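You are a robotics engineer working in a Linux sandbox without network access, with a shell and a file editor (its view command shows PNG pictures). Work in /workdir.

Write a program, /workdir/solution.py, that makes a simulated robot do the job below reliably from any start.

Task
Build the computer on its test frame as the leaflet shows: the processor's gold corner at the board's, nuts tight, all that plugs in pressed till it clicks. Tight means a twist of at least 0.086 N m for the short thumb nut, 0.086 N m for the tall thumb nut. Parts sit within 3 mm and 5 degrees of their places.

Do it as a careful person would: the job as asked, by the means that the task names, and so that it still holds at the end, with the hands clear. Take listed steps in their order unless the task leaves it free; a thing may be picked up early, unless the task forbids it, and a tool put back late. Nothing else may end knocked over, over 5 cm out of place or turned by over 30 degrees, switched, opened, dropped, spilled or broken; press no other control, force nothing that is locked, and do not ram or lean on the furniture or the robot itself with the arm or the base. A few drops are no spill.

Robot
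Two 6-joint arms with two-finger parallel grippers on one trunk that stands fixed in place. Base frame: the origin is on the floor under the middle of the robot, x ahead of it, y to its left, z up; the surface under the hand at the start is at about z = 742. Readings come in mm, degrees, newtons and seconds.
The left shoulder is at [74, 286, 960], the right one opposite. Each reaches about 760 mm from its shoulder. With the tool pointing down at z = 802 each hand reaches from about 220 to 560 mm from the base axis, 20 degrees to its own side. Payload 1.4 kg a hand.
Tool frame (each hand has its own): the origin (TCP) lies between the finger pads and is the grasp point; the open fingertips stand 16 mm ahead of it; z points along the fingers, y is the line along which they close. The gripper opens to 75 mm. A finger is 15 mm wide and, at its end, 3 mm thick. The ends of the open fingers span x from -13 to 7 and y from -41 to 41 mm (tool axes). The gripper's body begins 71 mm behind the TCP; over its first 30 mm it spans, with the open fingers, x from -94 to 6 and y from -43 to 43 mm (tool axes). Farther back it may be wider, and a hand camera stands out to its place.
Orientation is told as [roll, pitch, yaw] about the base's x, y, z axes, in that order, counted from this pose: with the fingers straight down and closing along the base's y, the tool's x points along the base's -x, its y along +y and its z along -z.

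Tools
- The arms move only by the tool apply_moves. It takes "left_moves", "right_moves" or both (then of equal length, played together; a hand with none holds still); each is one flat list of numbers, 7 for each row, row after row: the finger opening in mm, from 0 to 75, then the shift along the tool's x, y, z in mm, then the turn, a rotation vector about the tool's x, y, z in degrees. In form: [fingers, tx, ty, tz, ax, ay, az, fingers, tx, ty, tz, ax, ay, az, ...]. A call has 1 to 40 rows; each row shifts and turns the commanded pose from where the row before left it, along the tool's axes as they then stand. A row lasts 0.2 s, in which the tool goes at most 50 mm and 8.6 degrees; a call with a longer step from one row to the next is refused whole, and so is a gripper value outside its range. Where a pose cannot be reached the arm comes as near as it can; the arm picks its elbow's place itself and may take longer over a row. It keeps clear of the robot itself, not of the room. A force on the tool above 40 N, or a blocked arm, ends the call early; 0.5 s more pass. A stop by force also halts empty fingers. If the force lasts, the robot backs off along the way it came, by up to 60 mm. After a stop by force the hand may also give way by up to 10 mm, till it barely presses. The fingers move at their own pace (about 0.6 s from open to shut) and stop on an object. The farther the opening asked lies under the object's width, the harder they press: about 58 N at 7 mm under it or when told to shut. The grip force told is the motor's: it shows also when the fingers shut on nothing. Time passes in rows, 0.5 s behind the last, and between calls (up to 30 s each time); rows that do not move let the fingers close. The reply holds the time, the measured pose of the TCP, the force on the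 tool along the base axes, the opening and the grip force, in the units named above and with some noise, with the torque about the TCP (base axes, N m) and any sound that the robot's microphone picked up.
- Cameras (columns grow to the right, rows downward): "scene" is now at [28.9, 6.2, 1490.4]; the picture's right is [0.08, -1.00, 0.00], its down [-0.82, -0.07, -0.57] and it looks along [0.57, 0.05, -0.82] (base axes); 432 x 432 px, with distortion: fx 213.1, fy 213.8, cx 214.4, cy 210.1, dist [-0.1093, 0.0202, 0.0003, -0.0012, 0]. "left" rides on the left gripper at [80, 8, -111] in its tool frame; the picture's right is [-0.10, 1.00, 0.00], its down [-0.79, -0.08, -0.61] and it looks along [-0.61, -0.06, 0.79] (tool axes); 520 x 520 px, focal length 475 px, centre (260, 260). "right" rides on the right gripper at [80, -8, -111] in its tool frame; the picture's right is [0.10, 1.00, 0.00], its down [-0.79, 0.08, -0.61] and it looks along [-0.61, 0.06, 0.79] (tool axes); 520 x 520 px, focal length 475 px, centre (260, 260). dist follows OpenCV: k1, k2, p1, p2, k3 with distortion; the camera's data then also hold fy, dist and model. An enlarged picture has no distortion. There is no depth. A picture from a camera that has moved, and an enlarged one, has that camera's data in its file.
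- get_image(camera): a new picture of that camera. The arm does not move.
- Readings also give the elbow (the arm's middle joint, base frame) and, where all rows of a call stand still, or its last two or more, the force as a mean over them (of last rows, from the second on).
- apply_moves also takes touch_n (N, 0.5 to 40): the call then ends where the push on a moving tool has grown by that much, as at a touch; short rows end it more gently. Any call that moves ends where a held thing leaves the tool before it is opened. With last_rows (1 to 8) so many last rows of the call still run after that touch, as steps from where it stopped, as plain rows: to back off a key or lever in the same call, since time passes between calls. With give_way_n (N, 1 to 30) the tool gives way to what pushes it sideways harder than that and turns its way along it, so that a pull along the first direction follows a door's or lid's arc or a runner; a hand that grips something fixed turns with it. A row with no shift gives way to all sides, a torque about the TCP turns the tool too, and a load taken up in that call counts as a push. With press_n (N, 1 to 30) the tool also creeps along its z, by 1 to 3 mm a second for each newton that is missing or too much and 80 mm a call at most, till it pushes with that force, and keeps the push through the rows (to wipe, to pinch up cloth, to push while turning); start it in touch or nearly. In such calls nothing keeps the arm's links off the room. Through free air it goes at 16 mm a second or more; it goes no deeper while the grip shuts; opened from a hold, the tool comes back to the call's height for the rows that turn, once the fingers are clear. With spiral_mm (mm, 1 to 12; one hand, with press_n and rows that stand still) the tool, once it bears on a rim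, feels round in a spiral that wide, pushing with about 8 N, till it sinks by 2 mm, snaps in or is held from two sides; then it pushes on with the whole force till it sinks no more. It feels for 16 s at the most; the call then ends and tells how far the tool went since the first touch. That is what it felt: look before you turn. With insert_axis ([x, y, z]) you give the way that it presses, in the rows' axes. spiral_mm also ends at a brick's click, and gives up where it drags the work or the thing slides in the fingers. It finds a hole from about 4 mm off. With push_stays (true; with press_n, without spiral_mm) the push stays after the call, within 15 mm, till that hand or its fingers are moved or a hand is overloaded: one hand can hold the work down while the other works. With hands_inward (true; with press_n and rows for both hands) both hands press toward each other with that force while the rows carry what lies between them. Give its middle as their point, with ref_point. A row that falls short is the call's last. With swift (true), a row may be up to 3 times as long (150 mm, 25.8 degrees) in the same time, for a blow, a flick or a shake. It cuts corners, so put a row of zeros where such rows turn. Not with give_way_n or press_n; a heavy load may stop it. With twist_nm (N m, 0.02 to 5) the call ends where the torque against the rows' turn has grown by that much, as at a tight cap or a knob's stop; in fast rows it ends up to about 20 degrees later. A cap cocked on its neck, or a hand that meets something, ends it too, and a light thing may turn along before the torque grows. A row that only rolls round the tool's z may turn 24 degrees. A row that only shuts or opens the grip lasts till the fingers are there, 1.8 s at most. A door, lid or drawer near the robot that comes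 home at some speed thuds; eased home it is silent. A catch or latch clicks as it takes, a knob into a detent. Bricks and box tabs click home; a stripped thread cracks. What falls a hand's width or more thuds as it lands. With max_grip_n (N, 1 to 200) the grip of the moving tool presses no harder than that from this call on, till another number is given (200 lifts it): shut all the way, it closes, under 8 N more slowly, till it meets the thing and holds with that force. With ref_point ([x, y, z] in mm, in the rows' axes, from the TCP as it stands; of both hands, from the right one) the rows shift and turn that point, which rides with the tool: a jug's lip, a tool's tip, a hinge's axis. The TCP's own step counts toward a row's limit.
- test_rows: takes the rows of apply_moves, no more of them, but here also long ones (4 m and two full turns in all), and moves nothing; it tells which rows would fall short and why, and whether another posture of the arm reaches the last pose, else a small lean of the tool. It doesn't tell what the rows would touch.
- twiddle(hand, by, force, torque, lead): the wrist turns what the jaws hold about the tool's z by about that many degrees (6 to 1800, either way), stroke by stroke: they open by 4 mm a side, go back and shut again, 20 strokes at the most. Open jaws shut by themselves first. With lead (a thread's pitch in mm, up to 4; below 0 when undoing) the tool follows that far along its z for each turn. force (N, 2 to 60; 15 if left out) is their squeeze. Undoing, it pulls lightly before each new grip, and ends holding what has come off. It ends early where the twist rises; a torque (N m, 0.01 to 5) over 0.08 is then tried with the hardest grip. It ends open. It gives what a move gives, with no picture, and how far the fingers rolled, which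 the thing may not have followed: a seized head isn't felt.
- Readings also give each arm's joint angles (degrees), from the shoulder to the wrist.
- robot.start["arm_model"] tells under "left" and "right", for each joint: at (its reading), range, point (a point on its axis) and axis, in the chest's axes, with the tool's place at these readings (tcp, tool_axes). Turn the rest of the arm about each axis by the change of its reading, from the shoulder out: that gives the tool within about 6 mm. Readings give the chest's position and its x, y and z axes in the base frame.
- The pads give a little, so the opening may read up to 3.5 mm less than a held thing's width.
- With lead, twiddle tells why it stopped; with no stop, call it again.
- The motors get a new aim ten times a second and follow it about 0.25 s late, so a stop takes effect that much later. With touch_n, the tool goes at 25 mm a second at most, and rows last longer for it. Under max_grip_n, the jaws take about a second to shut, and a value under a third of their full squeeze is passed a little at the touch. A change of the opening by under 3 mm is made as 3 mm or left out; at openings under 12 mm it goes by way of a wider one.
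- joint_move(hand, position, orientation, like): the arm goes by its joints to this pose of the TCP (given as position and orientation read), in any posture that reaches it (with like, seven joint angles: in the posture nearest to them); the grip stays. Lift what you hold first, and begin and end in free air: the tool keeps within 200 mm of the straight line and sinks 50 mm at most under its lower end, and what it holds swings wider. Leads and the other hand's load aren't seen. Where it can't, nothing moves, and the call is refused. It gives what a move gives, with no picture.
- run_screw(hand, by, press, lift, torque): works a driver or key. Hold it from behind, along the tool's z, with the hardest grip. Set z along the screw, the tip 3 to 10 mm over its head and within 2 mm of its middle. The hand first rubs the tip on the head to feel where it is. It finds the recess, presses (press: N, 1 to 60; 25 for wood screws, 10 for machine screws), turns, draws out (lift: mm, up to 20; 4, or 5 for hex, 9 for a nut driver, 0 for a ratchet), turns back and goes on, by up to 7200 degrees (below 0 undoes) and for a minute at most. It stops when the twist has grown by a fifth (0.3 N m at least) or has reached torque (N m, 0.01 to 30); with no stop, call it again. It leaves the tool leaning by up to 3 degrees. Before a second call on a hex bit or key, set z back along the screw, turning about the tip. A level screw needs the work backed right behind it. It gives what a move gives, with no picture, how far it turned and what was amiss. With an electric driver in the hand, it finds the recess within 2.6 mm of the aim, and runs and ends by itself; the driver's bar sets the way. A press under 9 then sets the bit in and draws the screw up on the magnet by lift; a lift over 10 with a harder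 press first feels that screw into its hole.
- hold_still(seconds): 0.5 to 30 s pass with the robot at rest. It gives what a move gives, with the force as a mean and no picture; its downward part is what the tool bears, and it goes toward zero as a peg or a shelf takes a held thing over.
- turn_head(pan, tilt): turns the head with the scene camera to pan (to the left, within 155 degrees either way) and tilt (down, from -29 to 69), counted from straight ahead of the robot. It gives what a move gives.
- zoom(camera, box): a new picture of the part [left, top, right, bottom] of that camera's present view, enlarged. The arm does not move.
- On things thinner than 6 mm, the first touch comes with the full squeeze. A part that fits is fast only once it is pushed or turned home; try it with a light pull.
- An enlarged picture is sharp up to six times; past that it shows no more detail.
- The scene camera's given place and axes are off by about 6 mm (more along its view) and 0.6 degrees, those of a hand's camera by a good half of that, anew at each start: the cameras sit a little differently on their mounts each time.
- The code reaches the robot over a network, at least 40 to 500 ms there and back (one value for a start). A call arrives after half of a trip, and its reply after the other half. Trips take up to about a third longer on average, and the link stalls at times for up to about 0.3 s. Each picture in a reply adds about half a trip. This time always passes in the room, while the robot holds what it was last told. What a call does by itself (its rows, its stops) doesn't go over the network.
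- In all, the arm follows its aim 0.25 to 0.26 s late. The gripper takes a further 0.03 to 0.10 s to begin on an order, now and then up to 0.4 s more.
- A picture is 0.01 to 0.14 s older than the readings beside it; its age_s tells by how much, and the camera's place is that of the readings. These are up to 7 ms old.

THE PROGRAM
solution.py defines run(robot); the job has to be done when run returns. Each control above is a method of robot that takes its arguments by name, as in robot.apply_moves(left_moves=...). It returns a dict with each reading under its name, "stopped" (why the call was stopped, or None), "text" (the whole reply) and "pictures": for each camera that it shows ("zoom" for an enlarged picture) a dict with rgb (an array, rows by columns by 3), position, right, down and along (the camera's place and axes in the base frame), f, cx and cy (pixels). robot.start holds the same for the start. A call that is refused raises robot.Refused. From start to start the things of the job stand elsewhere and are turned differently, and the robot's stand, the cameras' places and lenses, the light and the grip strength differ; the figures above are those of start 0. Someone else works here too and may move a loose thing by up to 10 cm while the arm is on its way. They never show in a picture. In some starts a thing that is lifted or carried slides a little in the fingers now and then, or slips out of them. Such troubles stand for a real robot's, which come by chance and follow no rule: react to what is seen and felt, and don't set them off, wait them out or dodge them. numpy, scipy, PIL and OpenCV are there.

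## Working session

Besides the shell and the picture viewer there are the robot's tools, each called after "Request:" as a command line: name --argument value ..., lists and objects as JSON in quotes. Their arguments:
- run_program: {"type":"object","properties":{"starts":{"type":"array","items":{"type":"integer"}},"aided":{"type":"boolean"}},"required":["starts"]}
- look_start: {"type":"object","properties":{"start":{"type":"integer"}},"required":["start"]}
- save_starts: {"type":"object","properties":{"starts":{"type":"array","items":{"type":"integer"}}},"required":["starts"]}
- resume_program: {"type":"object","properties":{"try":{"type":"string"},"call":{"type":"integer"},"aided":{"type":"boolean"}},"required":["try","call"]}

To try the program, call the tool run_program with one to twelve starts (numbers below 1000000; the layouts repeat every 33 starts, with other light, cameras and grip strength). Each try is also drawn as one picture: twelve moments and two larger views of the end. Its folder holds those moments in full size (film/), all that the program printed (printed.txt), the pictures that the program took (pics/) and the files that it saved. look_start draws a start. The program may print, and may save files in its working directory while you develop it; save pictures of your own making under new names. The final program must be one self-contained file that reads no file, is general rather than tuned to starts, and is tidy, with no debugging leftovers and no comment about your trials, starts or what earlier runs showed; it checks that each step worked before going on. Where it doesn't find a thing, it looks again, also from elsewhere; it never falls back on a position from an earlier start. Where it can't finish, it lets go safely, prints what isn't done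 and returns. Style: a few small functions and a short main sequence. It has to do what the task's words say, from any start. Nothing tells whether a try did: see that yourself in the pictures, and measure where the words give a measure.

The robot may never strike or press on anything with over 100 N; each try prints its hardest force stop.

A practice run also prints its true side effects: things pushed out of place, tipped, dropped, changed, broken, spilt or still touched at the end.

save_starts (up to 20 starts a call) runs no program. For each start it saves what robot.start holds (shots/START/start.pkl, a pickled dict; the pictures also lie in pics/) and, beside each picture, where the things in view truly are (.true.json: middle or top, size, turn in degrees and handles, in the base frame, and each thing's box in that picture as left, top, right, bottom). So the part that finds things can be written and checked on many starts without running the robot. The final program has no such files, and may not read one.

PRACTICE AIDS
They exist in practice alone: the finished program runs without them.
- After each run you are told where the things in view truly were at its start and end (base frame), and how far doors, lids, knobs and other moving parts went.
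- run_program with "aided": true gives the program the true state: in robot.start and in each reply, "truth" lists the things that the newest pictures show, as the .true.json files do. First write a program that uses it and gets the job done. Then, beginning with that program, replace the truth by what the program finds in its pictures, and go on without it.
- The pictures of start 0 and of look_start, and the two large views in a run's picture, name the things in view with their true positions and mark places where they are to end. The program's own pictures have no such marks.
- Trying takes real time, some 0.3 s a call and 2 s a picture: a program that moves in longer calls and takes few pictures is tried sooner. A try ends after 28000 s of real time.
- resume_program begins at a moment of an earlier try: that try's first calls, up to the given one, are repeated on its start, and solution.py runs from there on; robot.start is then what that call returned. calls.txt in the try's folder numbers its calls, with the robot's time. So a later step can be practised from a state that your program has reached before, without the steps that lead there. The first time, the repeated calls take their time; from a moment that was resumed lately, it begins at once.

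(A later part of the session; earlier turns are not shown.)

```bash
cd /workdir && cat src/55_search.py src/57_room.py src/60_arm.py src/65_bench.py src/70_find.py
```

```text
# ---------------------------------------------------------------- searching for things whose place is not known

def mosaic(pictures, pose):
    """One view made of enlarged pictures of one camera."""
    views = [View(picture, np.eye(4)) for picture in pictures]
    corners = np.concatenate([view.rays([(0, 0), view.size - 1])[:, :2] for view in views]) * views[0].f
    low, high = corners.min(0), corners.max(0)
    grid = np.stack(np.meshgrid(*map(np.arange, low, high)), -1) / views[0].f
    rgb = np.zeros((*grid.shape[:2], 3), np.uint8)
    for view, picture in zip(views, pictures):
        pixels = view.centre + view.f * grid
        rgb[view.shows(pixels, 0)] = read_at(picture['rgb'], pixels)[view.shows(pixels, 0)]
    return View({**pictures[0], 'rgb': rgb, 'cx': -low[0] - PIXEL, 'cy': -low[1] - PIXEL}, pose)


def find_mat(view):
    """The pose of the mat's front left corner."""
    points = np.stack(np.meshgrid(np.arange(100, 800, 2.), np.arange(-800, 800, 2.), TABLE_TOP, indexing='ij'), -1)[:, :, 0]
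    red, green, blue = np.moveaxis(read_at(view.rgb, view.project(points)[0]), 2, 0)
    mask = cv2.morphologyEx(np.uint8((blue > 1.35 * red + 5) & (green > 1.2 * red)), cv2.MORPH_OPEN, np.ones((2, 2)))
    front = np.flatnonzero(mask.sum(1) > 60)[0]
    filled = mask[front:front + MAT_DEPTH // 2].sum(0) > 12
    right = np.convolve(2. * filled - 1 + filled, np.ones(MAT_WIDTH // 2), 'valid').argmax()
    return shift(points[front, 0, 0], points[0, right, 1] + MAT_WIDTH, TABLE_TOP)


def skin(solids):
    """Points on a shape's surface, their normals times their weights, and their colours."""
    random, found = np.random.default_rng(0), []
    for solid in solids:
        hull = ConvexHull(solid.points)
        corners = solid.points[hull.simplices]
        area = np.cumsum(norm(np.cross(corners[:, 1] - corners[:, 0], corners[:, 2] - corners[:, 0]), axis=1) / 2)
        count = int(area[-1] ** .5 * min(2.5, 8 / len(solids) + .3)) + 1
        face = np.searchsorted(area, (np.arange(count) + .5) / count * area[-1])
        points = (random.dirichlet(np.ones(3), count)[..., None] * corners[face]).sum(1)
        found.append(np.c_[points, hull.equations[face, :3], np.tile([area[-1] / count, *solid.colour], (count, 1))])
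    found = np.concatenate(found)
    found = found[distance_to(solids, found[:, :3] + .03 * found[:, 3:6]) > 0]
    colours, which = np.unique(found[:, 7:], axis=0, return_inverse=True)
    weights = found[:, 6] / np.bincount(which, found[:, 6])[which] ** .6
    return found[:, :3], found[:, 3:6] * weights[:, None], colours[which]


class Evidence:
    """Tells how much better than the known scene a shape in some pose explains a view's colours."""

    def __init__(self, view, scene):
        self.view, self.gains = view, {}
        pixels = np.stack(np.meshgrid(*(np.arange(0., n, 2) for n in view.size)), -1)
        self.depth, owner, colour = (v.reshape(*pixels.shape[:2], *v.shape[1:]) for v in cast(view, scene, pixels.reshape(-1, 2)))
        seen = view.rgb[::2, ::2]
        light = (colour.sum(2) > 300) & (colour[..., 2] > 150) & (seen.sum(2) > 0)
        self.seen = seen * np.median(colour[light].sum(1) / seen[light].sum(1)) if light.sum() > 99 else seen
        self.explained = np.where(seen.sum(2) == 0, 1, np.where(owner < 0, .5, colour_match(self.seen, colour)))
        mm, grey = view.f / np.median(self.depth[owner >= 0]), np.log(view.rgb.mean(2) + 25)
        stripes = cv2.GaussianBlur(abs(grey - cv2.GaussianBlur(grey, (0, 0), 1.5 * mm)), (0, 0), 1.5 * mm)[::2, ::2]
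        stripes = cv2.morphologyEx(stripes, cv2.MORPH_OPEN, np.ones((int(8 * mm) | 1,) * 2))
        self.explained /= 1 + light * (stripes / .06) ** 4

    def gain(self, colour):
        if tuple(colour) not in self.gains:
            self.gains[tuple(colour)] = np.float32(colour_match(self.seen, colour * .9) - self.explained)
        return self.gains[tuple(colour)]

    def cells(self, pixels):
        return tuple(np.moveaxis(np.int32(np.clip(pixels[..., ::-1] / 2 + .5, 0, np.array(self.depth.shape) - 1)), -1, 0))

    def suggests(self, solids, points, radius):
        """Whether there is some unexplained colour of the shape round each point."""
        pixels, depth = self.view.project(points)
        gain = np.max([self.gain(solid.colour) for solid in solids], 0).clip(0)
        width = int(radius * self.view.f / max(np.median(depth), 100)) + 1
        return self.view.shows(pixels) & (cv2.blur(gain, (width, width))[self.cells(pixels)] > .1)

    def score(self, surface, pose, places):
        """The gain on the surface, less what is left of its colours just outside, and the weight in sight; for each place."""
        points, normals, colours = apply(pose, surface[0]), surface[1] @ pose[:3, :3].T, surface[2]
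        sight = unit(self.view.pose[:3, 3] - places.mean(0) - pose[:3, 3])
        across = np.linalg.svd(sight[None])[2][1:]
        rim = ConvexHull(points @ across.T).vertices
        outside = points[rim] + 3.5 * unit((points[rim] - points.mean(0)) @ across.T) @ across
        weights = (normals @ sight).clip(0)
        gained, weighed = np.zeros((2, len(places)))
        for colour in np.unique(colours[weights > 0], axis=0):
            chosen = (colours == colour).all(1) & (weights > 0)
            pixels, depth = self.view.project(places[:, None] + points[chosen])
            cells = self.cells(pixels)
            seen = self.view.shows(pixels) & (depth < self.depth[cells] + 4)
            gained += (self.gain(colour)[cells] * seen) @ weights[chosen]
            weighed += (.4 + .6 * seen) @ weights[chosen]
            left = self.gain(colour)[self.cells(self.view.project(places[:, None] + outside)[0])].clip(0).mean(1)
            gained -= left * weights[chosen].sum() * (np.ptp(points, axis=0).max() < 200)
        return np.array([gained, weighed])


def seek(evidence, scene, solids, poses, places, doubt, tries=6):
    """Tries the shape in each pose at each place and fits the likeliest to the edges. Gives (merit, pose), best first."""
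    surface, found = skin(solids), []
    patch = np.unique(places[:, :2] // 150, axis=0, return_inverse=True)[1]
    patches = [places[patch == k] for k in range(patch.max() + 1)]

    def merit(pose, places):
        gained, weighed = sum(e.score(surface, pose, places) for e in evidence)
        return gained / np.maximum(weighed, 1e-6)

    table, places = np.array([np.concatenate([merit(pose, p) for p in patches]) for pose in poses]), np.concatenate(patches)
    for _ in range(tries):
        best, place = np.unravel_index(table.argmax(), table.shape)
        alike = np.array([norm(turn_of(pose @ inv(poses[best]))) < 3 * doubt[5] for pose in poses])
        table[np.ix_(alike, norm(places - places[place], axis=1) < 2.5 * doubt[0])] = -1
        pose, spread, supports = shift(*places[place]) @ poses[best], np.diag(np.square(doubt)), []
        for view in [e.view for e in evidence]:
            pivot = apply(pose, surface[0].mean(0))
            motion, information, support = locate(view, [(solids, pose)], scene, pivot, spread)
            pose, spread = about(pivot, motion) @ pose, inv(information)
            supports += list(support)
        found.append((merit(pose, np.zeros((1, 3)))[0] * sum(supports) / (len(supports) + 5), pose))
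    return sorted(found, key=lambda f: -f[0])


def grid(x0, x1, y0, y1, step, z=0.):
    return np.stack(np.meshgrid(np.arange(x0, x1, step), np.arange(y0, y1, step), z), -1).reshape(-1, 3)


# ---------------------------------------------------------------- room to move

FINGER_DOTS = [dots(FINGER[:1] + block(-7, 7, 0, 3, 12, TIP, SHADE), 4), dots(FINGER[1:2], 10), dots(FINGER[2:], 20)]
PALM_DOTS, BODY_DOTS = dots(PALM, 12), dots(PALM + WRIST, 22)


def hand_dots(gap):
    """Points on the gripper in three groups, from the fingertips back."""
    tips, middle, roots = (np.r_[p + gap / 2 * Y, p * [1, -1, 1] - gap / 2 * Y] for p in FINGER_DOTS)
    return tips, middle, np.r_[roots, BODY_DOTS]


class Heights:
    """The height of everything on the table, as a map; whatever clears it can also be lifted straight up."""

    CORNER, CELL, SHAPE = np.array([0, -800]), 1.25, (680, 1280)

    def __init__(self, bodies):
        self.maps = {0: np.full(self.SHAPE, TABLE_TOP - 30, np.float32)}
        for points in sorted((apply(pose, s.points) for solids, pose in bodies for s in solids), key=lambda p: p[:, 2].max()):
            corners = cv2.convexHull(np.int32((points[:, :2] - self.CORNER)[:, ::-1] / self.CELL * 16))
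            cv2.fillConvexPoly(self.maps[0], corners, float(points[:, 2].max()), shift=4)

    def at(self, points, margin=0):
        """The greatest height within the margin of each point; with a margin below 0, the least."""
        if margin not in self.maps:
            disc = cv2.getStructuringElement(cv2.MORPH_ELLIPSE, (2 * round(abs(margin) / self.CELL) + 1,) * 2)
            self.maps[margin] = (cv2.dilate if margin > 0 else cv2.erode)(self.maps[0], disc)
        cells = np.clip((points[..., :2] - self.CORNER) / self.CELL + .5, 0, np.array(self.SHAPE) - 1).astype(int)
        return self.maps[margin][cells[..., 0], cells[..., 1]]

    def headroom(self, poses, points, margin):
        """For each pose, how far the points, taken that much wider, are above everything."""
        moved = np.float32(points) @ np.float32(poses[:, :3, :3]).transpose(0, 2, 1) + np.float32(poses[:, None, :3, 3])
        return (moved[..., 2] - self.at(moved, margin)).min(1)

    def squeeze(self, poses, gap):
        """For each pose, a cost for how little room the gripper has there; infinite where it would touch."""
        cost = np.zeros(len(poses))
        for points, margins, least in zip(hand_dots(gap), ((1.3, 4), (4, 9), (9, 18)), (.4, 2, 4)):
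            free = np.flatnonzero(np.isfinite(cost))
            room = self.headroom(poses[free], points, margins[0])
            cost[free] += np.where(room < least, np.inf, least / np.maximum(room, least))
            free = free[room >= least]
            cost[free] += .7 * (self.headroom(poses[free], points, margins[1]) < 0)
        return cost


# ---------------------------------------------------------------- moving the arms

class Trouble(Exception):
    """A step did not go as planned."""


class Arm(Hand):
    """A hand that can be moved. Its aim is the commanded joints, its bias how far the aim has to lead them in free air."""

    def __init__(self, bench, side):
        super().__init__(bench.world, side)
        self.bench, self.load, self.opening, self.bias, self.checks = bench, None, 75., np.zeros(6), 0
        self.read(bench.robot.start)
        self.aim = self.joints

    def read(self, reply):
        reading = shift(*reply[self.side + '_position'])
        reading[:3, :3] = Rotation.from_euler('xyz', reply[self.side + '_orientation'], degrees=True).as_matrix() * [-1, 1, -1]
        self.take(reading)
        self.gap, self.force = reply[self.side + '_finger_gap'], np.array(reply[self.side + '_contact_force'])

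    def steps(self, aims):
        """The aims with enough between them that each is one row from the one before."""
        found, last = [], self.aim
        for aim in aims:
            step = jacobian(self.side, last) @ (aim - last)
            count = int(max(norm(step[:3]) / 40, norm(step[3:]) / 7.5, abs(aim - last).max() / 12)) + 1
            found += list(np.linspace(last, aim, count + 1)[1:])
            last = aim
        return found

    def rows(self, aims):
        poses = [chain(self.side, aim)[0] for aim in [self.aim, *aims]]
        steps = [inv(a) @ b for a, b in zip(poses, poses[1:])]
        return [round(float(v), 4) for step in steps for v in (self.opening, *step[:3, 3], *turn_of(step))]

    def follow(self, aims, **options):
        return self.bench.play({self: self.steps(aims)}, **options)

    def grip(self, opening, **options):
        self.opening = opening
        return self.follow([self.aim], **options)

    def line(self, pose):
        """The joints along the straight way to a pose."""
        step = step_to(self.pose(), pose)
        count = int(max(norm(step[:3]) / 15, norm(step[3:]) / 5)) + 1
        return self.joints_at(np.array([about(self.place(), step * (k + 1) / count) @ self.pose() for k in range(count)]))

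    def glide(self, pose, trust=.6, **options):
        """Goes straight to a pose and, as far as the way is trusted to be free, learns the bias from where the arm stops."""
        reply = self.follow(self.line(pose) + self.bias, **options)
        self.bias += trust * (np.clip(self.aim - self.joints, -5, 5) - self.bias)
        return reply

    def reach(self, pose, within, point=0 * Z, tries=5):
        """Glides to a pose until a point of the tool is within so many mm of its place, or a little more in height."""
        for left in range(tries, -1, -1):
            if norm((apply(pose, point) - apply(self.pose(), point)) * [1, 1, .7]) < within:
                return True
            if left:
                self.glide(pose)
        return False

    def push(self, pose, force, point=None):
        """Goes straight to a pose and there presses down with a force, at a point of what it holds."""
        way = self.line(pose) + self.bias
        start = self.aim if len(way) == 1 else way[-1]
        return self.follow(np.r_[way[:-1], np.linspace(start, way[-1] + self.lead(-force * Z, point), 5)[1:]])

    def route(self, pose):
        """The joints on a way up, over everything and down to a pose."""
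        goal, heights = self.joints_at(pose), self.bench.heights(self.load, *self.bench.arms)
        points = np.concatenate(hand_dots(self.opening if not self.load else self.gap)
                                + ((apply(self.load.local, self.load.kind.dots),) if self.load else ()))
        poses = np.array([self.pose_at(q) for q in np.linspace(self.joints, goal, int(abs(goal - self.joints).max() / 3) + 3)])
        height = poses[:, 2, 3] + np.maximum(20 - heights.headroom(poses, points, 18), 0)
        poses[:, 2, 3] = np.minimum(np.maximum.accumulate(height), np.maximum.accumulate(height[::-1])[::-1])
        over = self.joints_at(poses)
        over = np.r_[over[:1], over[:-1:2], over[-1:], over[-1:]]
        down = [shift(z=z) @ pose for z in np.arange(0, max(poses[-1, 2, 3] - pose[2, 3], 1), 25)[::-1]]
        return np.clip(np.r_[self.line(poses[0]), over, self.joints_at(np.array(down))], RANGES[:, 0], RANGES[:, 1])

    def travel(self, pose):
        self.follow(self.route(pose) + self.bias)
        self.bias = np.clip(self.aim - self.joints, -5, 5)
        if self.load:
            self.load.loosen((.5, .1, .5, .3, 1, .3), self.pose(), self.place())

    def park(self):
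        pose = shift(150, 520 * SIDE[self.side], 1000) @ turn(z=40 * SIDE[self.side]) @ OVER
        if norm(pose[:3, 3] - self.place()) > 40:
            self.travel(pose)

    def lead(self, force, point):
        """How far the aim has to lead the joints for the hand to push with a force at a point."""
        return np.degrees(np.degrees(jacobian(self.side, self.joints, point)[:3]).T @ force / 1000 / STIFFNESS)


# ---------------------------------------------------------------- the bench: the robot and all that it knows

class Part(Thing):
    """One part of the computer. It has no shape in the world while it is not known where it is."""

    def __init__(self, world, kind):
        super().__init__(world, kind.name, None)
        self.kind, self.stray, self.fitted = kind, True, False

    def put(self, parent, local, doubt, stray=False):
        self.settle(parent, local, doubt)
        self.solids, self.stray = self.kind.solids, stray

    def middle(self):
        return apply(self.pose(), self.kind.middle)

    def level(self):
        """Turns a round part that lies about its own axis, so that its y is level."""
        up = self.pose()[2, :3]
        if len(self.kind.turns) > 4 and abs(up[2]) < .9:
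            self.local = self.local @ turn(z=np.degrees(np.arctan2(up[1], up[0])))


class Bench:
    def __init__(self, robot):
        self.robot, self.world = robot, World()
        self.arms = [Arm(self, side) for side in SIDE]
        self.head, self.table, self.frame, *self.trays = (
            Thing(self.world, name, None) for name in ('head', 'table', 'frame', 'left tray', 'right tray'))
        Thing(self.world, 'chest', CHEST)
        self.parts = [Part(self.world, kind) for kind in [kind for kind, _ in LEFT_HOMES + RIGHT_HOMES] + STRAYS]
        self.board = self.parts[0]
        self.lenses = {name: {**picture, 'size': len(picture['rgb'])} for name, picture in robot.start['pictures'].items()}

    def call(self, name, **arguments):
        reply = getattr(self.robot, name)(**arguments)
        for arm in self.arms if 'left_position' in reply else ():
            arm.read(reply)
        return reply

    def play(self, aims, **options):
        """Leads one arm or both through their aims. Where the robot stops early or falls short, this raises Trouble."""
        count = max(map(len, aims.values()))
        aims = {arm: list(way) + [way[-1]] * (count - len(way)) for arm, way in aims.items()}
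        for first in range(0, count, 40):
            rows = {arm.side + '_moves': arm.rows(way[first:first + 40]) for arm, way in aims.items()}
            reply = self.call('apply_moves', **rows, **options)
            failed = reply['stopped'] or 'out of reach' in reply['text']
            for arm, way in aims.items():
                arm.aim = arm.joints if failed else way[first:first + 40][-1]
            if failed:
                raise Trouble(reply['stopped'] or 'a pose was out of reach')
        return reply

    def heights(self, *without):
        return Heights(self.world.bodies(without))

    def picture(self, arm=None, points=None):
        """A view of a hand's camera (the head's if none), enlarged round these points if there are any."""
        name, camera = (arm.side, arm.camera) if arm else ('scene', self.head)
        if points is None:
            view = View(self.call('get_image', camera=name)['pictures'][name])
        else:
            view = View(self.call('zoom', camera=name, box=self.box_round(name, camera, points))['pictures']['zoom'])
        if arm:
            arm.take(view.told @ inv(MOUNT[name]))
        view.pose = camera.pose()
        return view

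    def pixels_of(self, name, camera, points):
        lens, local = self.lenses[name], apply(inv(camera.pose()), points)
        flat, (k1, k2, *_) = local[:, :2] / np.maximum(local[:, 2:], 1), lens.get('dist', (0, 0))
        square = (flat ** 2).sum(1, keepdims=True)
        return [lens['cx'], lens['cy']] + lens['f'] * flat * (1 + k1 * square + k2 * square ** 2), lens['size']

    def box_round(self, name, camera, points):
        pixels, size = self.pixels_of(name, camera, points)
        pixels = pixels.clip(0, size)
        half = np.clip(np.ptp(pixels, axis=0).max() / 2 + size / 25, size / 10, size / 2)
        centre = np.clip((pixels.min(0) + pixels.max(0)) / 2, half, size - half)
        return [float(v) for v in np.r_[centre - half, centre + half]]

    def landmarks(self):
        return [thing for thing in (self.board, self.frame, *self.trays) if thing.solids and not isinstance(thing.parent, Arm)]

    def orient(self, view, camera, least=150):
        """Learns from the large things in a view where its camera is, and where they are."""
        hands = [body for arm in self.arms for body in arm.bodies()]
        for thing in self.landmarks():
            if len(outline(view, thing.bodies(), hands)[0]) > least:
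                self.world.observe(view, camera, [thing])

    def look(self, arm):
        view = self.picture(arm)
        self.orient(view, arm.camera)
        if not arm.load and arm.gap > 14 and arm.checks < 6:
            arm.checks += bool(self.world.observe(view, arm.camera, [arm], bodies=arm.bodies()[:2]))
        return view

    def examine(self, arm, part, around=()):
        """Fits a part to an enlarged picture of it and of the points around it. Tells whether it is there."""
        view = self.picture(arm, np.r_[apply(part.pose(), part.kind.points), np.reshape(around, (-1, 3))])
        camera = arm.camera if arm else self.head
        if len(around):
            self.orient(view, camera, 60)
        return bool(self.world.observe(view, camera, [part]))

    def overview(self):
        """A sharp view of the whole table from the head."""
        (low, high), pictures = np.sort(self.pixels_of('scene', self.head, grid(165, 790, -580, 600, 20, TABLE_TOP))[0], 0)[[0, -1]], []
        size = self.lenses['scene']['size']
        side = max(size / 6, (high[1] - low[1]) / 2 + 4)
        for left in np.linspace(low[0], high[0] - side, int((high[0] - low[0]) / (side - 8)) + 1).clip(0, size - side):
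            for top in (low[1], high[1] - side):
                box = [float(v) for v in (left, top, left + side, top + side)]
                pictures.append(self.call('zoom', camera='scene', box=box)['pictures']['zoom'])
        return mosaic(pictures, self.head.pose())


# ---------------------------------------------------------------- finding the things

def survey(bench):
    """With the arms aside, finds the mat, the trays with what stands on them, the frame and the stray parts."""
    bench.call('turn_head', pan=0, tilt=60)
    bench.head.settle(None, bench.picture().told, (5, 5, 8, .6, .6, .6))
    for arm in bench.arms:
        arm.park()
    view = bench.overview()
    bench.table.solids, bench.table.local = TABLE, find_mat(view)
    x, y = bench.table.place()[:2]
    for thing, solids, homes, turns, places in (
            (bench.trays[0], LEFT_TRAY, LEFT_HOMES, range(-110, -69, 5), grid(x + 150, x + 450, y - 260, y - 20, 8, 748)),
            (bench.trays[1], RIGHT_TRAY, RIGHT_HOMES, range(-110, -69, 3), grid(x + 100, x + 360, y - 740, y - 480, 6, 748)),
            (bench.frame, FRAME, [], range(0, 360, 5), grid(x + 80, x + 400, y - 580, y - 240, 10, 749))):
        scene, whole = bench.world.bodies(), solids + sum((placed(home, kind.solids) for kind, home in homes), [])
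        merit, pose = seek([Evidence(view, scene)], scene, whole, [turn(z=a) for a in turns], places, (6, 6, 4, .5, .5, 2.5), 3)[0]
        if merit < .06:
            raise Trouble(f'the {thing.name} is not in sight')
        thing.solids = solids
        thing.settle(None, shift(*view.on_level(view.project(pose[:3, 3])[0], places[0, 2])) @ turn(z=yaw_of(pose)), (4, 4, .3, .05, .05, 1))
        bench.world.observe(view, bench.head, [thing], .2, [(whole, thing.pose())])
        for kind, home in homes:
            part = next(part for part in bench.parts if part.kind is kind and not part.solids)
            part.put(thing, home, (1, 1, .3, .1, .1, .5) if kind in (BOARD, PROCESSOR) else (.7, 1, .4, .7, 2.5, 1))
    bench.orient(view, bench.head)
    bench.table.local = find_mat(view)
    for part in bench.parts:
        if not part.solids:
            spot(bench, part, [view])


def spot(bench, part, views, near=None, within=0):
    """Searches the views for a part that lies or stands on the mat, or near a point. Tells whether it is found."""
    kind, part.solids, (x, y, _) = part.kind, None, bench.table.place()
    scene, size = bench.world.bodies(), norm(np.ptp(kind.points, axis=0))
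    places = grid(x, x + MAT_DEPTH, y - MAT_WIDTH, y + 18, max(size / 18, 3))
    places = places if near is None else places[norm((places - near)[:, :2], axis=1) < within]
    places[:, 2] = Heights([body for thing in bench.landmarks() for body in thing.bodies()]).at(places, -9).clip(TABLE_TOP)
    evidence = [Evidence(view, scene) for view in views]
    places = places[np.any([e.suggests(kind.solids, places + min(size / 4, 25) * Z, size / 4) for e in evidence], 0)]
    if not len(places):
        return False
    poses = [turn(z=a) @ rest for rest in kind.rests
             for a in np.arange(0, 360 / len(kind.turns) if abs(rest[2, 2]) > .9 else 360, min(20, 700 / size))]
    found = seek(evidence, scene, kind.solids, poses, places, (*[max(size / 35, 2.5)] * 2, 2, *[max(200 / size, 4 * (size < 150))] * 2, min(15, 500 / size)))
    merit, pose = found[0]
    if merit > .08:
        part.put(None, pose, (1.5, 1.5, 1.5, 3, 3, 3), stray=True)
    return merit > .08
```

```bash
cd /workdir && cat src/75_plan.py src/80_skills.py src/90_main.py
```

```text
# ---------------------------------------------------------------- choosing how to hold and carry a part

PAD = grid(-4.5, 5, -9, TIP - 1, 1.5)[:, [0, 2, 1]]
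Hold = collections.namedtuple('Hold', 'arm tool width')  # the tool's pose is in the part's axes
Way = collections.namedtuple('Way', 'cost holds goal meeting', defaults=(None, None, None))


def opening_for(width):
    return float(np.clip(width + 11, 15, 75))


@functools.cache
def holds(kind):
    """The ways to hold a kind of part: the tool's poses in the part's axes, the widths there and how poor each hold is."""
    found, ups = [], np.concatenate([(rest @ kind.turns)[:, 2, :3] for rest in [UP, *kind.rests]])
    for point, axis, width in kind.pinches:
        fingers = np.concatenate(hand_dots(width + 1.5)[:2] + (PALM_DOTS,))
        for angle, way, bite in itertools.product(range(0, 360, 5), (1, -1), (0, 2, 4, 7, 11)):
            along = apply(turn(*axis * angle), np.roll(axis, 1))
            if (ups @ along).min() > -.5:
                continue
            pose = shift(*(point - (TIP - bite) * along))
            pose[:3, :3] = np.c_[np.cross(way * axis, along), way * axis, along]
            touch = apply(pose, PAD)[np.all([kind.within(apply(pose, PAD + s * (width / 2 - .8) * Y)) for s in (1, -1)], 0)]
            if len(touch) > 3 and not kind.within(apply(pose, fingers)).any():
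                found.append((pose, width, 10 / len(touch) + bite / 40 + norm((touch.mean(0) - kind.middle)[:2]) / 40))
    return tuple(map(np.array, zip(*found)))


def reach_cost(arm, poses, heights, gaps):
    """The cost of having the tool at each of these poses, and of lifting it from there."""
    cost = 3 * (1 + poses[:, 2, 2]) + np.maximum(*(strain(arm.joints_at(shift(z=z) @ poses)) for z in (0, 50)))
    for gap in gaps:
        cost[cost < 6] += heights.squeeze(poses[cost < 6], gap) / len(gaps)
    return np.where(cost < 6, cost, np.inf)


def options(arm, kind, pose, heights):
    """For each hold, the cost of having the part in this pose with it, and the turn of the part that suits it best."""
    tools, widths, _ = holds(kind)
    poses = pose @ kind.turns[:, None] @ tools
    cost = np.full(poses.shape[:2], np.inf)
    for width in np.unique(widths):
        chosen = (poses[..., 2, 2] < -.5) & (abs(poses[..., 2, 1]) < .13) & (widths == width)
        cost[chosen] = reach_cost(arm, poses[chosen], heights, (opening_for(width), width))
    return cost.min(0), kind.turns[cost.argmin(0)]


def clearance(first, first_gap, second, second_gap, every=1):
    """For pairs of tool poses, how far the two grippers are from each other; less for their bodies than for their tips."""
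    room = np.inf
    for step, gap, other_gap in ((inv(first) @ second, second_gap, first_gap), (inv(second) @ first, first_gap, second_gap)):
        for points, spare in zip(hand_dots(gap), (0, 3, 10)):
            moved = np.float32(points[::every]) @ np.float32(step[:, :3, :3]).transpose(0, 2, 1) + np.float32(step[:, None, :3, 3])
            moved[..., 1] = abs(moved[..., 1])
            room = np.minimum(room, np.minimum(distance_to(PALM + WRIST, moved), distance_to(FINGER, moved - other_gap / 2 * Y)).min(1) - spare)
    return room


def meeting_for(giver, taker, kind, heights):
    """The cost and the part's pose for passing it from one hold to the other."""
    poses = np.tile(np.eye(4), (4000, 1, 1))
    poses[:, :3, :3] = Rotation.random(len(poses), 0).as_matrix()
    poses[:, :3, 3] = np.random.default_rng(0).uniform((340, -60, 880), (440, 60, 950), (len(poses), 3)) - poses[:, :3, :3] @ kind.middle
    cost = (1 - poses[:, 2, 2]) * norm(kind.middle) / 40
    for hold in (giver, taker):
        tools = poses @ hold.tool
        inward = -tools[:, 1, 2] * SIDE[hold.arm.side]
        cost += np.where(inward > .3, 1 - inward + tools[:, 2, 2].clip(0) * 2, np.inf)
        for back in (0, 100):
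            cost += strain(hold.arm.joints_at(tools @ shift(z=-back))) / 2
            free = np.flatnonzero(cost < 6)
            cost[free[heights.headroom(tools[free] @ shift(z=-back), BODY_DOTS, 18) < 25]] = np.inf
    return (cost.min(), poses[cost.argmin()]) if cost.min() < 6 else (np.inf, None)


class Planner:
    """Finds the best way to bring one part to a pose: in one hand, from hand to hand, or by setting it down on the way."""

    def __init__(self, bench, part):
        self.bench, self.part, self.kind, self.heights, self.known = bench, part, part.kind, bench.heights(part, *bench.arms), {}

    def options(self, arm, pose):
        key = arm, pose.tobytes()
            cost, turns = options(arm, self.kind, pose, self.heights)
            self.known[key] = cost + holds(self.kind)[2] / 2, turns

    def direct(self, start, goal):
        (tools, widths, _), ways = holds(self.kind), []
        for arm in self.bench.arms:
            (first, taken), (second, left) = self.options(arm, start), self.options(arm, goal)
            k = (first + second).argmin()
            ways.append(Way(first[k] + second[k], [Hold(arm, taken[k] @ tools[k], widths[k])], goal @ left[k] @ inv(taken[k])))
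        return min(ways, key=lambda way: way.cost)

    def passed(self, start, goal, giver, taker):
        (tools, widths, poor), random = holds(self.kind), np.random.default_rng(0)
        (first, taken), (second, left) = self.options(giver, start), self.options(taker, goal)
        if not np.isfinite(first.min() + second.min()):
            return Way(np.inf)
        a, b = (random.choice(len(tools), 2500, p=np.exp(-1.5 * c) / np.exp(-1.5 * c).sum()) for c in (first, second))
        turns = self.kind.turns[random.integers(len(self.kind.turns), size=len(a))]
        mine, yours = taken[a] @ tools[a], turns @ tools[b]
        cost = np.where((mine[:, :3, 2] * yours[:, :3, 2]).sum(1) < .6, 2 + first[a] + second[b] + (poor[a] + poor[b]) / 2, np.inf)
        for every, spare in ((9, (0, 0)), (1, (0, 11)), (1, (11, 0))):
            best = np.argsort(cost)[:2500 if every > 1 else 100]
            best, before, cost = best[np.isfinite(cost[best])], cost, np.full(len(a), np.inf)
            for gaps in set(zip(widths[a[best]], widths[b[best]])):
                k = best[(widths[a[best]] == gaps[0]) & (widths[b[best]] == gaps[1])]
                room = clearance(mine[k], gaps[0] + spare[0], yours[k], gaps[1] + spare[1], every)
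                cost[k] = before[k] + np.where(room > 2, 2 / room.clip(2), np.inf)
        ways = [Way(np.inf)]
        for k in np.argsort(cost)[:min(6, np.isfinite(cost).sum())]:
            pair = Hold(giver, mine[k], widths[a[k]]), Hold(taker, yours[k], widths[b[k]])
            more, meeting = meeting_for(*pair, self.kind, self.heights)
            ways.append(Way(cost[k] + more / 2, pair, goal @ left[b[k]] @ inv(turns[k]), meeting))
        return min(ways, key=lambda way: way.cost)

    def leg(self, start, goal, bound=np.inf):
        way = self.direct(start, goal)
        for giver, taker in itertools.permutations(self.bench.arms):
            if self.options(giver, start)[0].min() + self.options(taker, goal)[0].min() + 4 < min(way.cost, bound):
                way = min(way, self.passed(start, goal, giver, taker), key=lambda way: way.cost)
        return way

    def rests(self, kept_free=()):
        """Poses on the mat or a tray in which the part could be set down, with room round it."""
        kind, (x, y, _) = self.kind, self.bench.table.place()
        heights = Heights(self.bench.world.bodies([self.part, *self.bench.arms]) + [
            (block(-160, 160, -116, 116, 0, 9, BLACK), pose) for pose in (self.bench.frame.pose(), *kept_free)])
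        places = grid(max(x + 35, 230), x + MAT_DEPTH, y - MAT_WIDTH + 35, y, 8)
        places[:, 2] = heights.at(places)
        places = places[(places[:, 2] - heights.at(places, -min(np.ptp(kind.points[:, :2]) / 2 + 8, 24)) < 1) & (places[:, 2] < TABLE_TOP + 9)]
        far = np.sort([norm((places - arm.shoulder)[:, :2], axis=1) for arm in self.bench.arms], 0)
        for rest in kind.rests:
            for angle in np.arange(0, 360 / len(kind.turns) if abs(rest[2, 2]) > .9 else 360, 45):
                points = apply(turn(z=angle) @ rest, kind.dots) * [1, 1, 0]
                points = points[np.unique(points // 10, axis=0, return_index=True)[1]]
                cost = (far[0] - 420).clip(0) / 60 + (far[1] - 520).clip(0) / 200 + (300 - places[:, 0]).clip(0) / 60
                for margin, over, price in ((10, 1, np.inf), (18, 8, 1), (35, 15, 1), (60, 30, 1)):
                    cost += np.where(heights.at(places[:, None] + points, margin).max(1) > places[:, 2] + over, price, 0)
                for _ in range(4):
                    if np.isfinite(cost).any():
                        place = places[cost.argmin()]
                        cost[norm(places - place, axis=1) < 80] = np.inf
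                        yield shift(*place) @ turn(z=angle) @ rest

    def first_leg(self, goal):
        """The way to the goal or, if that is better, to a resting place from which the goal is easily reached."""
        start = self.part.pose()
        best = self.leg(start, goal)
        if best.cost > 9:
            for rest in sorted(self.rests(), key=lambda rest: self.direct(start, rest).cost + min(
                    self.options(arm, goal)[0].min() + self.options(other, rest)[0].min() for arm, other in itertools.product(self.bench.arms, repeat=2))):
                first = self.leg(start, rest, best.cost - 4)
                cost = first.cost + 2 + (self.leg(rest, goal, best.cost - first.cost - 2).cost if first.cost + 4 < best.cost else np.inf)
                best = first._replace(cost=cost) if cost < best.cost else best
        if not np.isfinite(best.cost):
            raise Trouble(f'no way is free to take the {self.part.name} to its seat')
        return best


def swept(bench, part, moves):
    """Whether the frame would touch a part if it were drawn by each of these moves."""
    points = apply(part.pose(), part.kind.dots[::5]) - moves[:, None, None] * np.linspace(.1, 1, 7)[:, None, None]
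    return (abs(apply(inv(bench.frame.pose()), points)[..., :2]) < (162, 118)).all(-1).any((1, 2))


def best_move(bench):
    """How to draw the frame, past the trays, so that the hands reach its seats best."""
    frame, (front, _, _) = bench.frame.pose(), bench.table.place()
    seats = np.array([apply(frame @ BOARD_SEAT if on_board else frame, seat[:3, 3]) for _, on_board, seat in STEPS])
    weights = np.array([3 if kind in (SHORT_NUT, TALL_NUT) else 1 for kind, _, _ in STEPS])
    trays = Heights([body for tray in bench.trays for body in tray.bodies()])
    moves = np.r_[[0 * Z], grid(-260, 1, -120, 121, 6)]
    way = apply(frame, dots(FRAME[:1], 10)) + moves[:, None, None] * np.linspace(.2, 1, 5)[:, None, None]
    blocked = ((trays.at(way, 5) > TABLE_TOP).sum((1, 2)) + 9 * (way[:, -1, :, 0].min(1) < front + 3)
               + 1.5 * sum(swept(bench, part, moves) for part in bench.parts if part.solids and not part.parent))
    moved = seats + moves[:, None]
    far = np.min([norm((moved - arm.shoulder)[..., :2], axis=2) for arm in bench.arms], 0)
    cost = (((far - 440).clip(0) ** 2 + 3 * (275 - moved[..., 0]).clip(0) ** 2) @ weights / 2000
            + norm(moves, axis=1) / 200 + moves.any(1) * (3 + 5 * blocked))
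    return moves[cost.argmin()]


def handles(bench, move):
    """A hold on the frame for each hand, on either side of the line along which it is to move."""
    (tools, widths, _), frame, costs = holds(TEST_FRAME), bench.frame.pose(), []
    heights = Heights(bench.world.bodies([bench.frame, *bench.arms]) + [(FRAME[:1], pose) for pose in (frame, shift(*move) @ frame)])
    for arm in bench.arms:
        aside = apply(frame, tools[:, :3, 3] + TIP * tools[:, :3, 2]) - frame[:3, 3]
        aside = aside @ unit(np.cross(move, Z)) * SIDE[arm.side]
        cost = sum(options(arm, TEST_FRAME, shift(*part * move) @ frame, heights)[0] for part in (0, 1)) + 100 / aside.clip(1)
        depth = tools[:, 2, 3] + TIP * tools[:, 2, 2]
        costs.append(cost + abs(depth - np.where(widths > 12, 12, 7)) / 4)
    a, b = (np.ravel(k) for k in np.meshgrid(*(np.argsort(cost)[:60] for cost in costs)))
    cost = costs[0][a] + costs[1][b] + np.where(clearance(tools[a], 26, tools[b], 26, 5) > 12, 0, np.inf)
    if not np.isfinite(cost.min()):
        raise Trouble('the hands cannot take hold of the frame')
    return [Hold(arm, tools[k[cost.argmin()]], widths[k[cost.argmin()]]) for arm, k in zip(bench.arms, (a, b))]


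# ---------------------------------------------------------------- taking parts, passing them on and setting them down

def only(bench, arm):
    """Gets the other arm out of this one's way."""
    for other in bench.arms:
        if other is not arm:
            other.park()


def viewpoints(bench, point, count):
    """An arm and tool poses from which its camera sees a point, from well different sides."""
    poses = np.array([shift(*point) @ turn(z=yaw) @ turn(x=sway) @ turn(y=pitch) @ OVER @ shift(-ahead, 0, -back)
                      for yaw in range(0, 360, 20) for sway in (-30, 0, 30) for pitch in (-40, -20, 0, 20)
                      for ahead, back in ((10, 70), (-10, 130))])
    heights, found = bench.heights(*bench.arms), []
    for arm in bench.arms:
        eyes = (poses @ arm.camera.local)[:, :3, 3] - point
        sight = point + unit(eyes)[:, None] * np.arange(25, 140, 3)[:, None]
        cost = reach_cost(arm, shift(z=-20) @ poses, heights, [75]) + norm(eyes, axis=1) / 60 + 3 * (.7 - unit(eyes)[:, 2]).clip(0)
        cost += 4 * (heights.at(sight, 4) > sight[..., 2]).any(1)
        total, chosen = 0, []
        for _ in range(count):
            total, chosen = total + cost.min(), chosen + [poses[cost.argmin()]]
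            cost = cost + 12 * (unit(eyes) @ unit(eyes[cost.argmin()]) - .4).clip(0)
        found.append((total, arm, chosen))
    total, arm, chosen = min(found, key=lambda f: f[0])
    if not np.isfinite(total):
        raise Trouble('no hand can look there')
    return arm, chosen


def inspect(bench, part):
    """Looks at a stray part from two sides and finds anew how it lies. Tells whether it is there."""
    middle, size, views = part.middle(), norm(np.ptp(part.kind.points, axis=0)), []
    arm, poses = viewpoints(bench, middle, 2)
    only(bench, arm)
    arm.opening = 75
    for pose in poses:
        arm.travel(pose)
        bench.look(arm)
        views.append(bench.picture(arm, middle + (size / 2 + 18) * np.r_[np.eye(3), -np.eye(3)]))
    if not spot(bench, part, views, middle, 18):
        return False
    part.stray = False
    return bool(bench.world.observe(views[-1], arm.camera, [part]))


def close_on(bench, part, hold):
    """Shuts the fingers on a part, which from then on moves with the hand."""
    arm = hold.arm
    arm.grip(0)
    if not hold.width - 3.6 < arm.gap < hold.width + 1.5:
        raise Trouble(f'the fingers missed the {part.name}')
    part.hand_to(arm)
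    part.loosen((.3, 2, .3, 3, 1, 3), arm.pose(), arm.place())
    bench.world.impose(part, arm, arm.pose() @ inv(hold.tool), (50, .15, 50, .4, 50, .4), arm.pose() @ shift(z=8))
    arm.load = part


def take(bench, part, hold):
    """Picks a part up."""
    arm = hold.arm

    def grasp(height):
        return shift(z=height) @ part.pose() @ hold.tool

    only(bench, arm)
    arm.opening = opening_for(hold.width)
    tips = np.concatenate(hand_dots(arm.opening)[:2])
    above = 3 - bench.heights(*bench.arms).headroom(grasp(0)[None], tips, 6)[0].clip(max=0)
    arm.travel(grasp(above + 25))
    bench.look(arm)
    if not bench.examine(arm, part):
        raise Trouble(f'the {part.name} is not where it was')
    arm.glide(grasp(above))
    bench.examine(arm, part)
    arm.reach(grasp(above), 2.5, TIP * Z, 3)
    arm.reach(grasp(0), 1.3, TIP * Z, 3)
    bench.examine(arm, part)
    arm.reach(grasp(0), 1.3, TIP * Z, 2)
    close_on(bench, part, hold)
    arm.glide(shift(z=45) @ arm.pose(), 1)


def pass_on(bench, part, hold, meeting):
    """Passes a part from the hand that holds it to the other."""
    giver, taker = part.parent, hold.arm
    giver.travel(meeting @ inv(part.local))
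    bench.examine(giver, part)
    taker.opening = opening_for(hold.width)
    taker.travel(part.pose() @ hold.tool @ shift(z=-100))
    for back in (45, 22, 0):
        taker.glide(part.pose() @ hold.tool @ shift(z=-back))
        bench.examine(taker, part)
    taker.reach(part.pose() @ hold.tool, 1.3, TIP * Z, 3)
    close_on(bench, part, hold)
    giver.load = None
    giver.grip(opening_for(giver.gap + 1))
    giver.glide(giver.pose() @ shift(z=-100))
    giver.park()


def let_go(bench, part, parent):
    """Opens the hand without a push on the part, which stays on the parent, and draws the hand up."""
    arm = part.parent
    arm.follow([arm.joints + arm.bias])
    part.hand_to(parent)
    part.loosen((.7, .7, .7, 1.5, 1.5, 1.5))
    arm.load = None
    arm.grip(opening_for(arm.gap + 1))
    arm.glide(shift(z=50) @ arm.pose(), 1)


def set_down(bench, part, pose):
    arm = part.parent
    arm.travel(shift(z=25) @ pose @ inv(part.local))
    bench.look(arm)
    bench.examine(arm, part)
    arm.glide(shift(z=6) @ pose @ inv(part.local))
    arm.glide(shift(z=-2) @ pose @ inv(part.local), 0)
    let_go(bench, part, None)
    part.loosen((2, 2, 1, 3, 3, 3))
    part.stray = not bench.examine(arm, part)


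def fetch(bench, part, way):
    take(bench, part, way.holds[0])
    if way.meeting is not None:
        pass_on(bench, part, way.holds[1], way.meeting)


def clear_away(bench, part, move):
    """Sets a part down out of the way of the frame."""
    if not inspect(bench, part):
        raise Trouble(f'the {part.name} is not where it was')
    part.level()
    planner = Planner(bench, part)
    rests = planner.rests([shift(*k * move) @ bench.frame.pose() for k in (.25, .5, .75, 1)])
    way = min((planner.direct(part.pose(), rest) for rest in rests), key=lambda way: way.cost, default=Way(np.inf))
    if not np.isfinite(way.cost):
        raise Trouble(f'there is no place for the {part.name}')
    fetch(bench, part, way)
    set_down(bench, part, way.goal)


def draw_frame(bench, move):
    """Draws the frame over the mat with both hands, pulling the harder the more it lags."""
    frame, pair = bench.frame, handles(bench, move)
    note('handles', move, [(h.width, h.tool[:3, 3], round(180 - tilt_of(h.tool))) for h in pair])
    for arm, tool, width in pair:
        arm.opening = opening_for(width + 2)
        arm.travel(shift(z=45) @ frame.pose() @ tool)
        bench.look(arm)
        arm.glide(shift(z=20) @ frame.pose() @ tool)
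        bench.look(arm)
        arm.reach(frame.pose() @ tool, 2, TIP * Z, 3)
    for arm in bench.arms:
        arm.grip(0)
    if not all(width - 4.5 < arm.gap < width + 2 for arm, _, width in pair):
        raise Trouble('the fingers missed the frame')
    starts, pulls = [arm.pose() for arm in bench.arms], [4 * unit(move) for _ in pair]
    for part in np.r_[np.linspace(0, 1, int(norm(move) / 20) + 2)[1:], 1, 1]:
        targets = [shift(*part * move) @ start for start in starts]
        bench.play({arm: np.linspace(arm.aim, arm.joints_at(target) + arm.bias + arm.lead(pull, apply(arm.pose(), TIP * Z)), 5)[1:]
                    for arm, target, pull in zip(bench.arms, targets, pulls)})
        lags = [(apply(target, TIP * Z) - apply(arm.pose(), TIP * Z)) * [1, 1, 0] for arm, target in zip(bench.arms, targets)]
        pulls = [(pull + .1 * lag).clip(-13, 13) for pull, lag in zip(pulls, lags)]
        note('  lag', *lags, *pulls)
        if part == 1 and max(map(norm, lags)) < 5:
            break
    before, after = (np.array([apply(pose, TIP * Z) for pose in poses]) for poses in (starts, [arm.pose() for arm in bench.arms]))
    angle = np.degrees(np.arcsin(np.cross(unit(before[1] - before[0]), unit(after[1] - after[0]))[2]))
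    frame.local = about(before.mean(0), np.r_[(after - before).mean(0)[:2], 0, 0, 0, angle]) @ frame.local
    frame.loosen((3, 3, .2, .05, .05, 1.5))
    bench.play({arm: np.linspace(arm.aim, arm.joints + arm.bias, 4)[1:] for arm in bench.arms})
    for arm, _, width in pair:
        arm.grip(opening_for(width + 2))
    for arm in bench.arms:
        arm.glide(shift(z=60) @ arm.pose(), 1)
        bench.look(arm)


def bring_frame_near(bench):
    move = best_move(bench)
    if move.any():
        for part in bench.parts:
            if part.solids and not part.parent and swept(bench, part, move[None])[0]:
                clear_away(bench, part, move)
        draw_frame(bench, move)


# ---------------------------------------------------------------- fitting parts

def insert(bench, part, parent, seat):
    """Lowers a held part into the mouth of its seat."""
    arm, entry = part.parent, part.kind.entry

    def tool(height):
        return parent.pose() @ shift(z=height) @ seat @ inv(part.local)

    def offset():
        return step_to(seat, inv(parent.pose()) @ part.pose())

    def watch():
        bench.examine(arm, part, apply(parent.pose() @ seat, grid(-25, 26, -25, 26, 50)))
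        note('  off', offset())

    arm.travel(tool(entry + 20))
    bench.look(arm)
    bench.examine(arm, part)
    for attempt in range(6):
        arm.glide(tool(entry + 4))
        watch()
        arm.reach(tool(entry + 2), .8, part.local[:3, 3], 3)
        note('  aligned', offset())
        arm.push(tool(0), 3)
        note('  pecked', offset())
        part.loosen((.3, .1, .5, .3, 1, .3), arm.pose(), arm.place())
        watch()
        if offset()[2] < entry - min(3, entry / 2):
            return
    raise Trouble(f'the {part.name} did not go into its seat')


def press(bench, part, parent, seat):
    arm = part.parent
    for force in (8, 14, 20, 26):
        reply = arm.push(arm.pose(), force, part.place())
        note('  pressed', force, step_to(seat, inv(parent.pose()) @ part.pose()))
        if 'click' in reply['text']:
            return True
    return False


def tighten(bench, part):
    """Turns a nut down on its post until it is tight."""
    top = part.kind.points[:, 2].max()
    heights, found = bench.heights(part, *bench.arms), []
    poses = np.array([part.pose() @ shift(z=top - 8 + TIP) @ turn(z=a) @ OVER for a in range(0, 360, 10)])
    for arm in bench.arms:
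        cost = reach_cost(arm, poses, heights, [26])
        sweep = np.max([np.roll(cost, k) for k in range(-5, 6)], 0)
        found.append((sweep.min(), arm, poses[sweep.argmin()]))
    cost, arm, pose = min(found, key=lambda f: f[0])
    note('  tighten', cost, arm.side)
    if not np.isfinite(cost):
        raise Trouble(f'no hand can turn the {part.name}')
    only(bench, arm)
    tool, arm.opening = inv(part.pose()) @ pose, 27
    arm.travel(shift(z=30) @ pose)
    bench.look(arm)
    bench.examine(arm, part)
    arm.glide(shift(z=11) @ part.pose() @ tool)
    bench.examine(arm, part)
    arm.reach(part.pose() @ tool, 1, TIP * Z, 3)
    for _ in range(3):
        reply = bench.call('twiddle', hand=arm.side, by=1800, force=15, torque=.12, lead=1.)
        note('  twiddled', inv(part.parent.pose() @ part.local) @ arm.pose() @ [0, 0, TIP, 1])
        arm.aim = arm.joints + arm.bias
        bench.examine(arm, part)
        if 'tight' in reply['text'] or 'twist' in reply['text']:
            break
    arm.glide(shift(z=40) @ arm.pose(), 1)


# ---------------------------------------------------------------- the job

def mount(bench, kind, on_board, seat):
    parent = bench.board if on_board else bench.frame
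    part = next(part for part in bench.parts if part.kind is kind and not part.fitted)
    for _ in range(3):
        if part.stray and not inspect(bench, part):
            raise Trouble('not found')
        part.level()
        goal = parent.pose() @ seat
        way = Planner(bench, part).first_leg(goal)
        note('way', [(h.arm.side, h.width, h.tool[:3, 3], round(180 - tilt_of(part.pose() @ h.tool))) for h in way.holds], way.cost, way.goal[:3, 3])
        fetch(bench, part, way)
        if norm(way.goal[:3, 3] - goal[:3, 3]) < 1:
            break
        set_down(bench, part, way.goal)
    seat = seat @ inv(goal) @ way.goal
    insert(bench, part, parent, seat)
    if kind not in (BOARD, SHORT_NUT, TALL_NUT):
        press(bench, part, parent, seat)
    arm = part.parent
    let_go(bench, part, parent)
    bench.look(arm)
    bench.examine(arm, part)
    note('  seated', step_to(seat, part.local))
    part.fitted = True
    if kind in (SHORT_NUT, TALL_NUT):
        tighten(bench, part)
```

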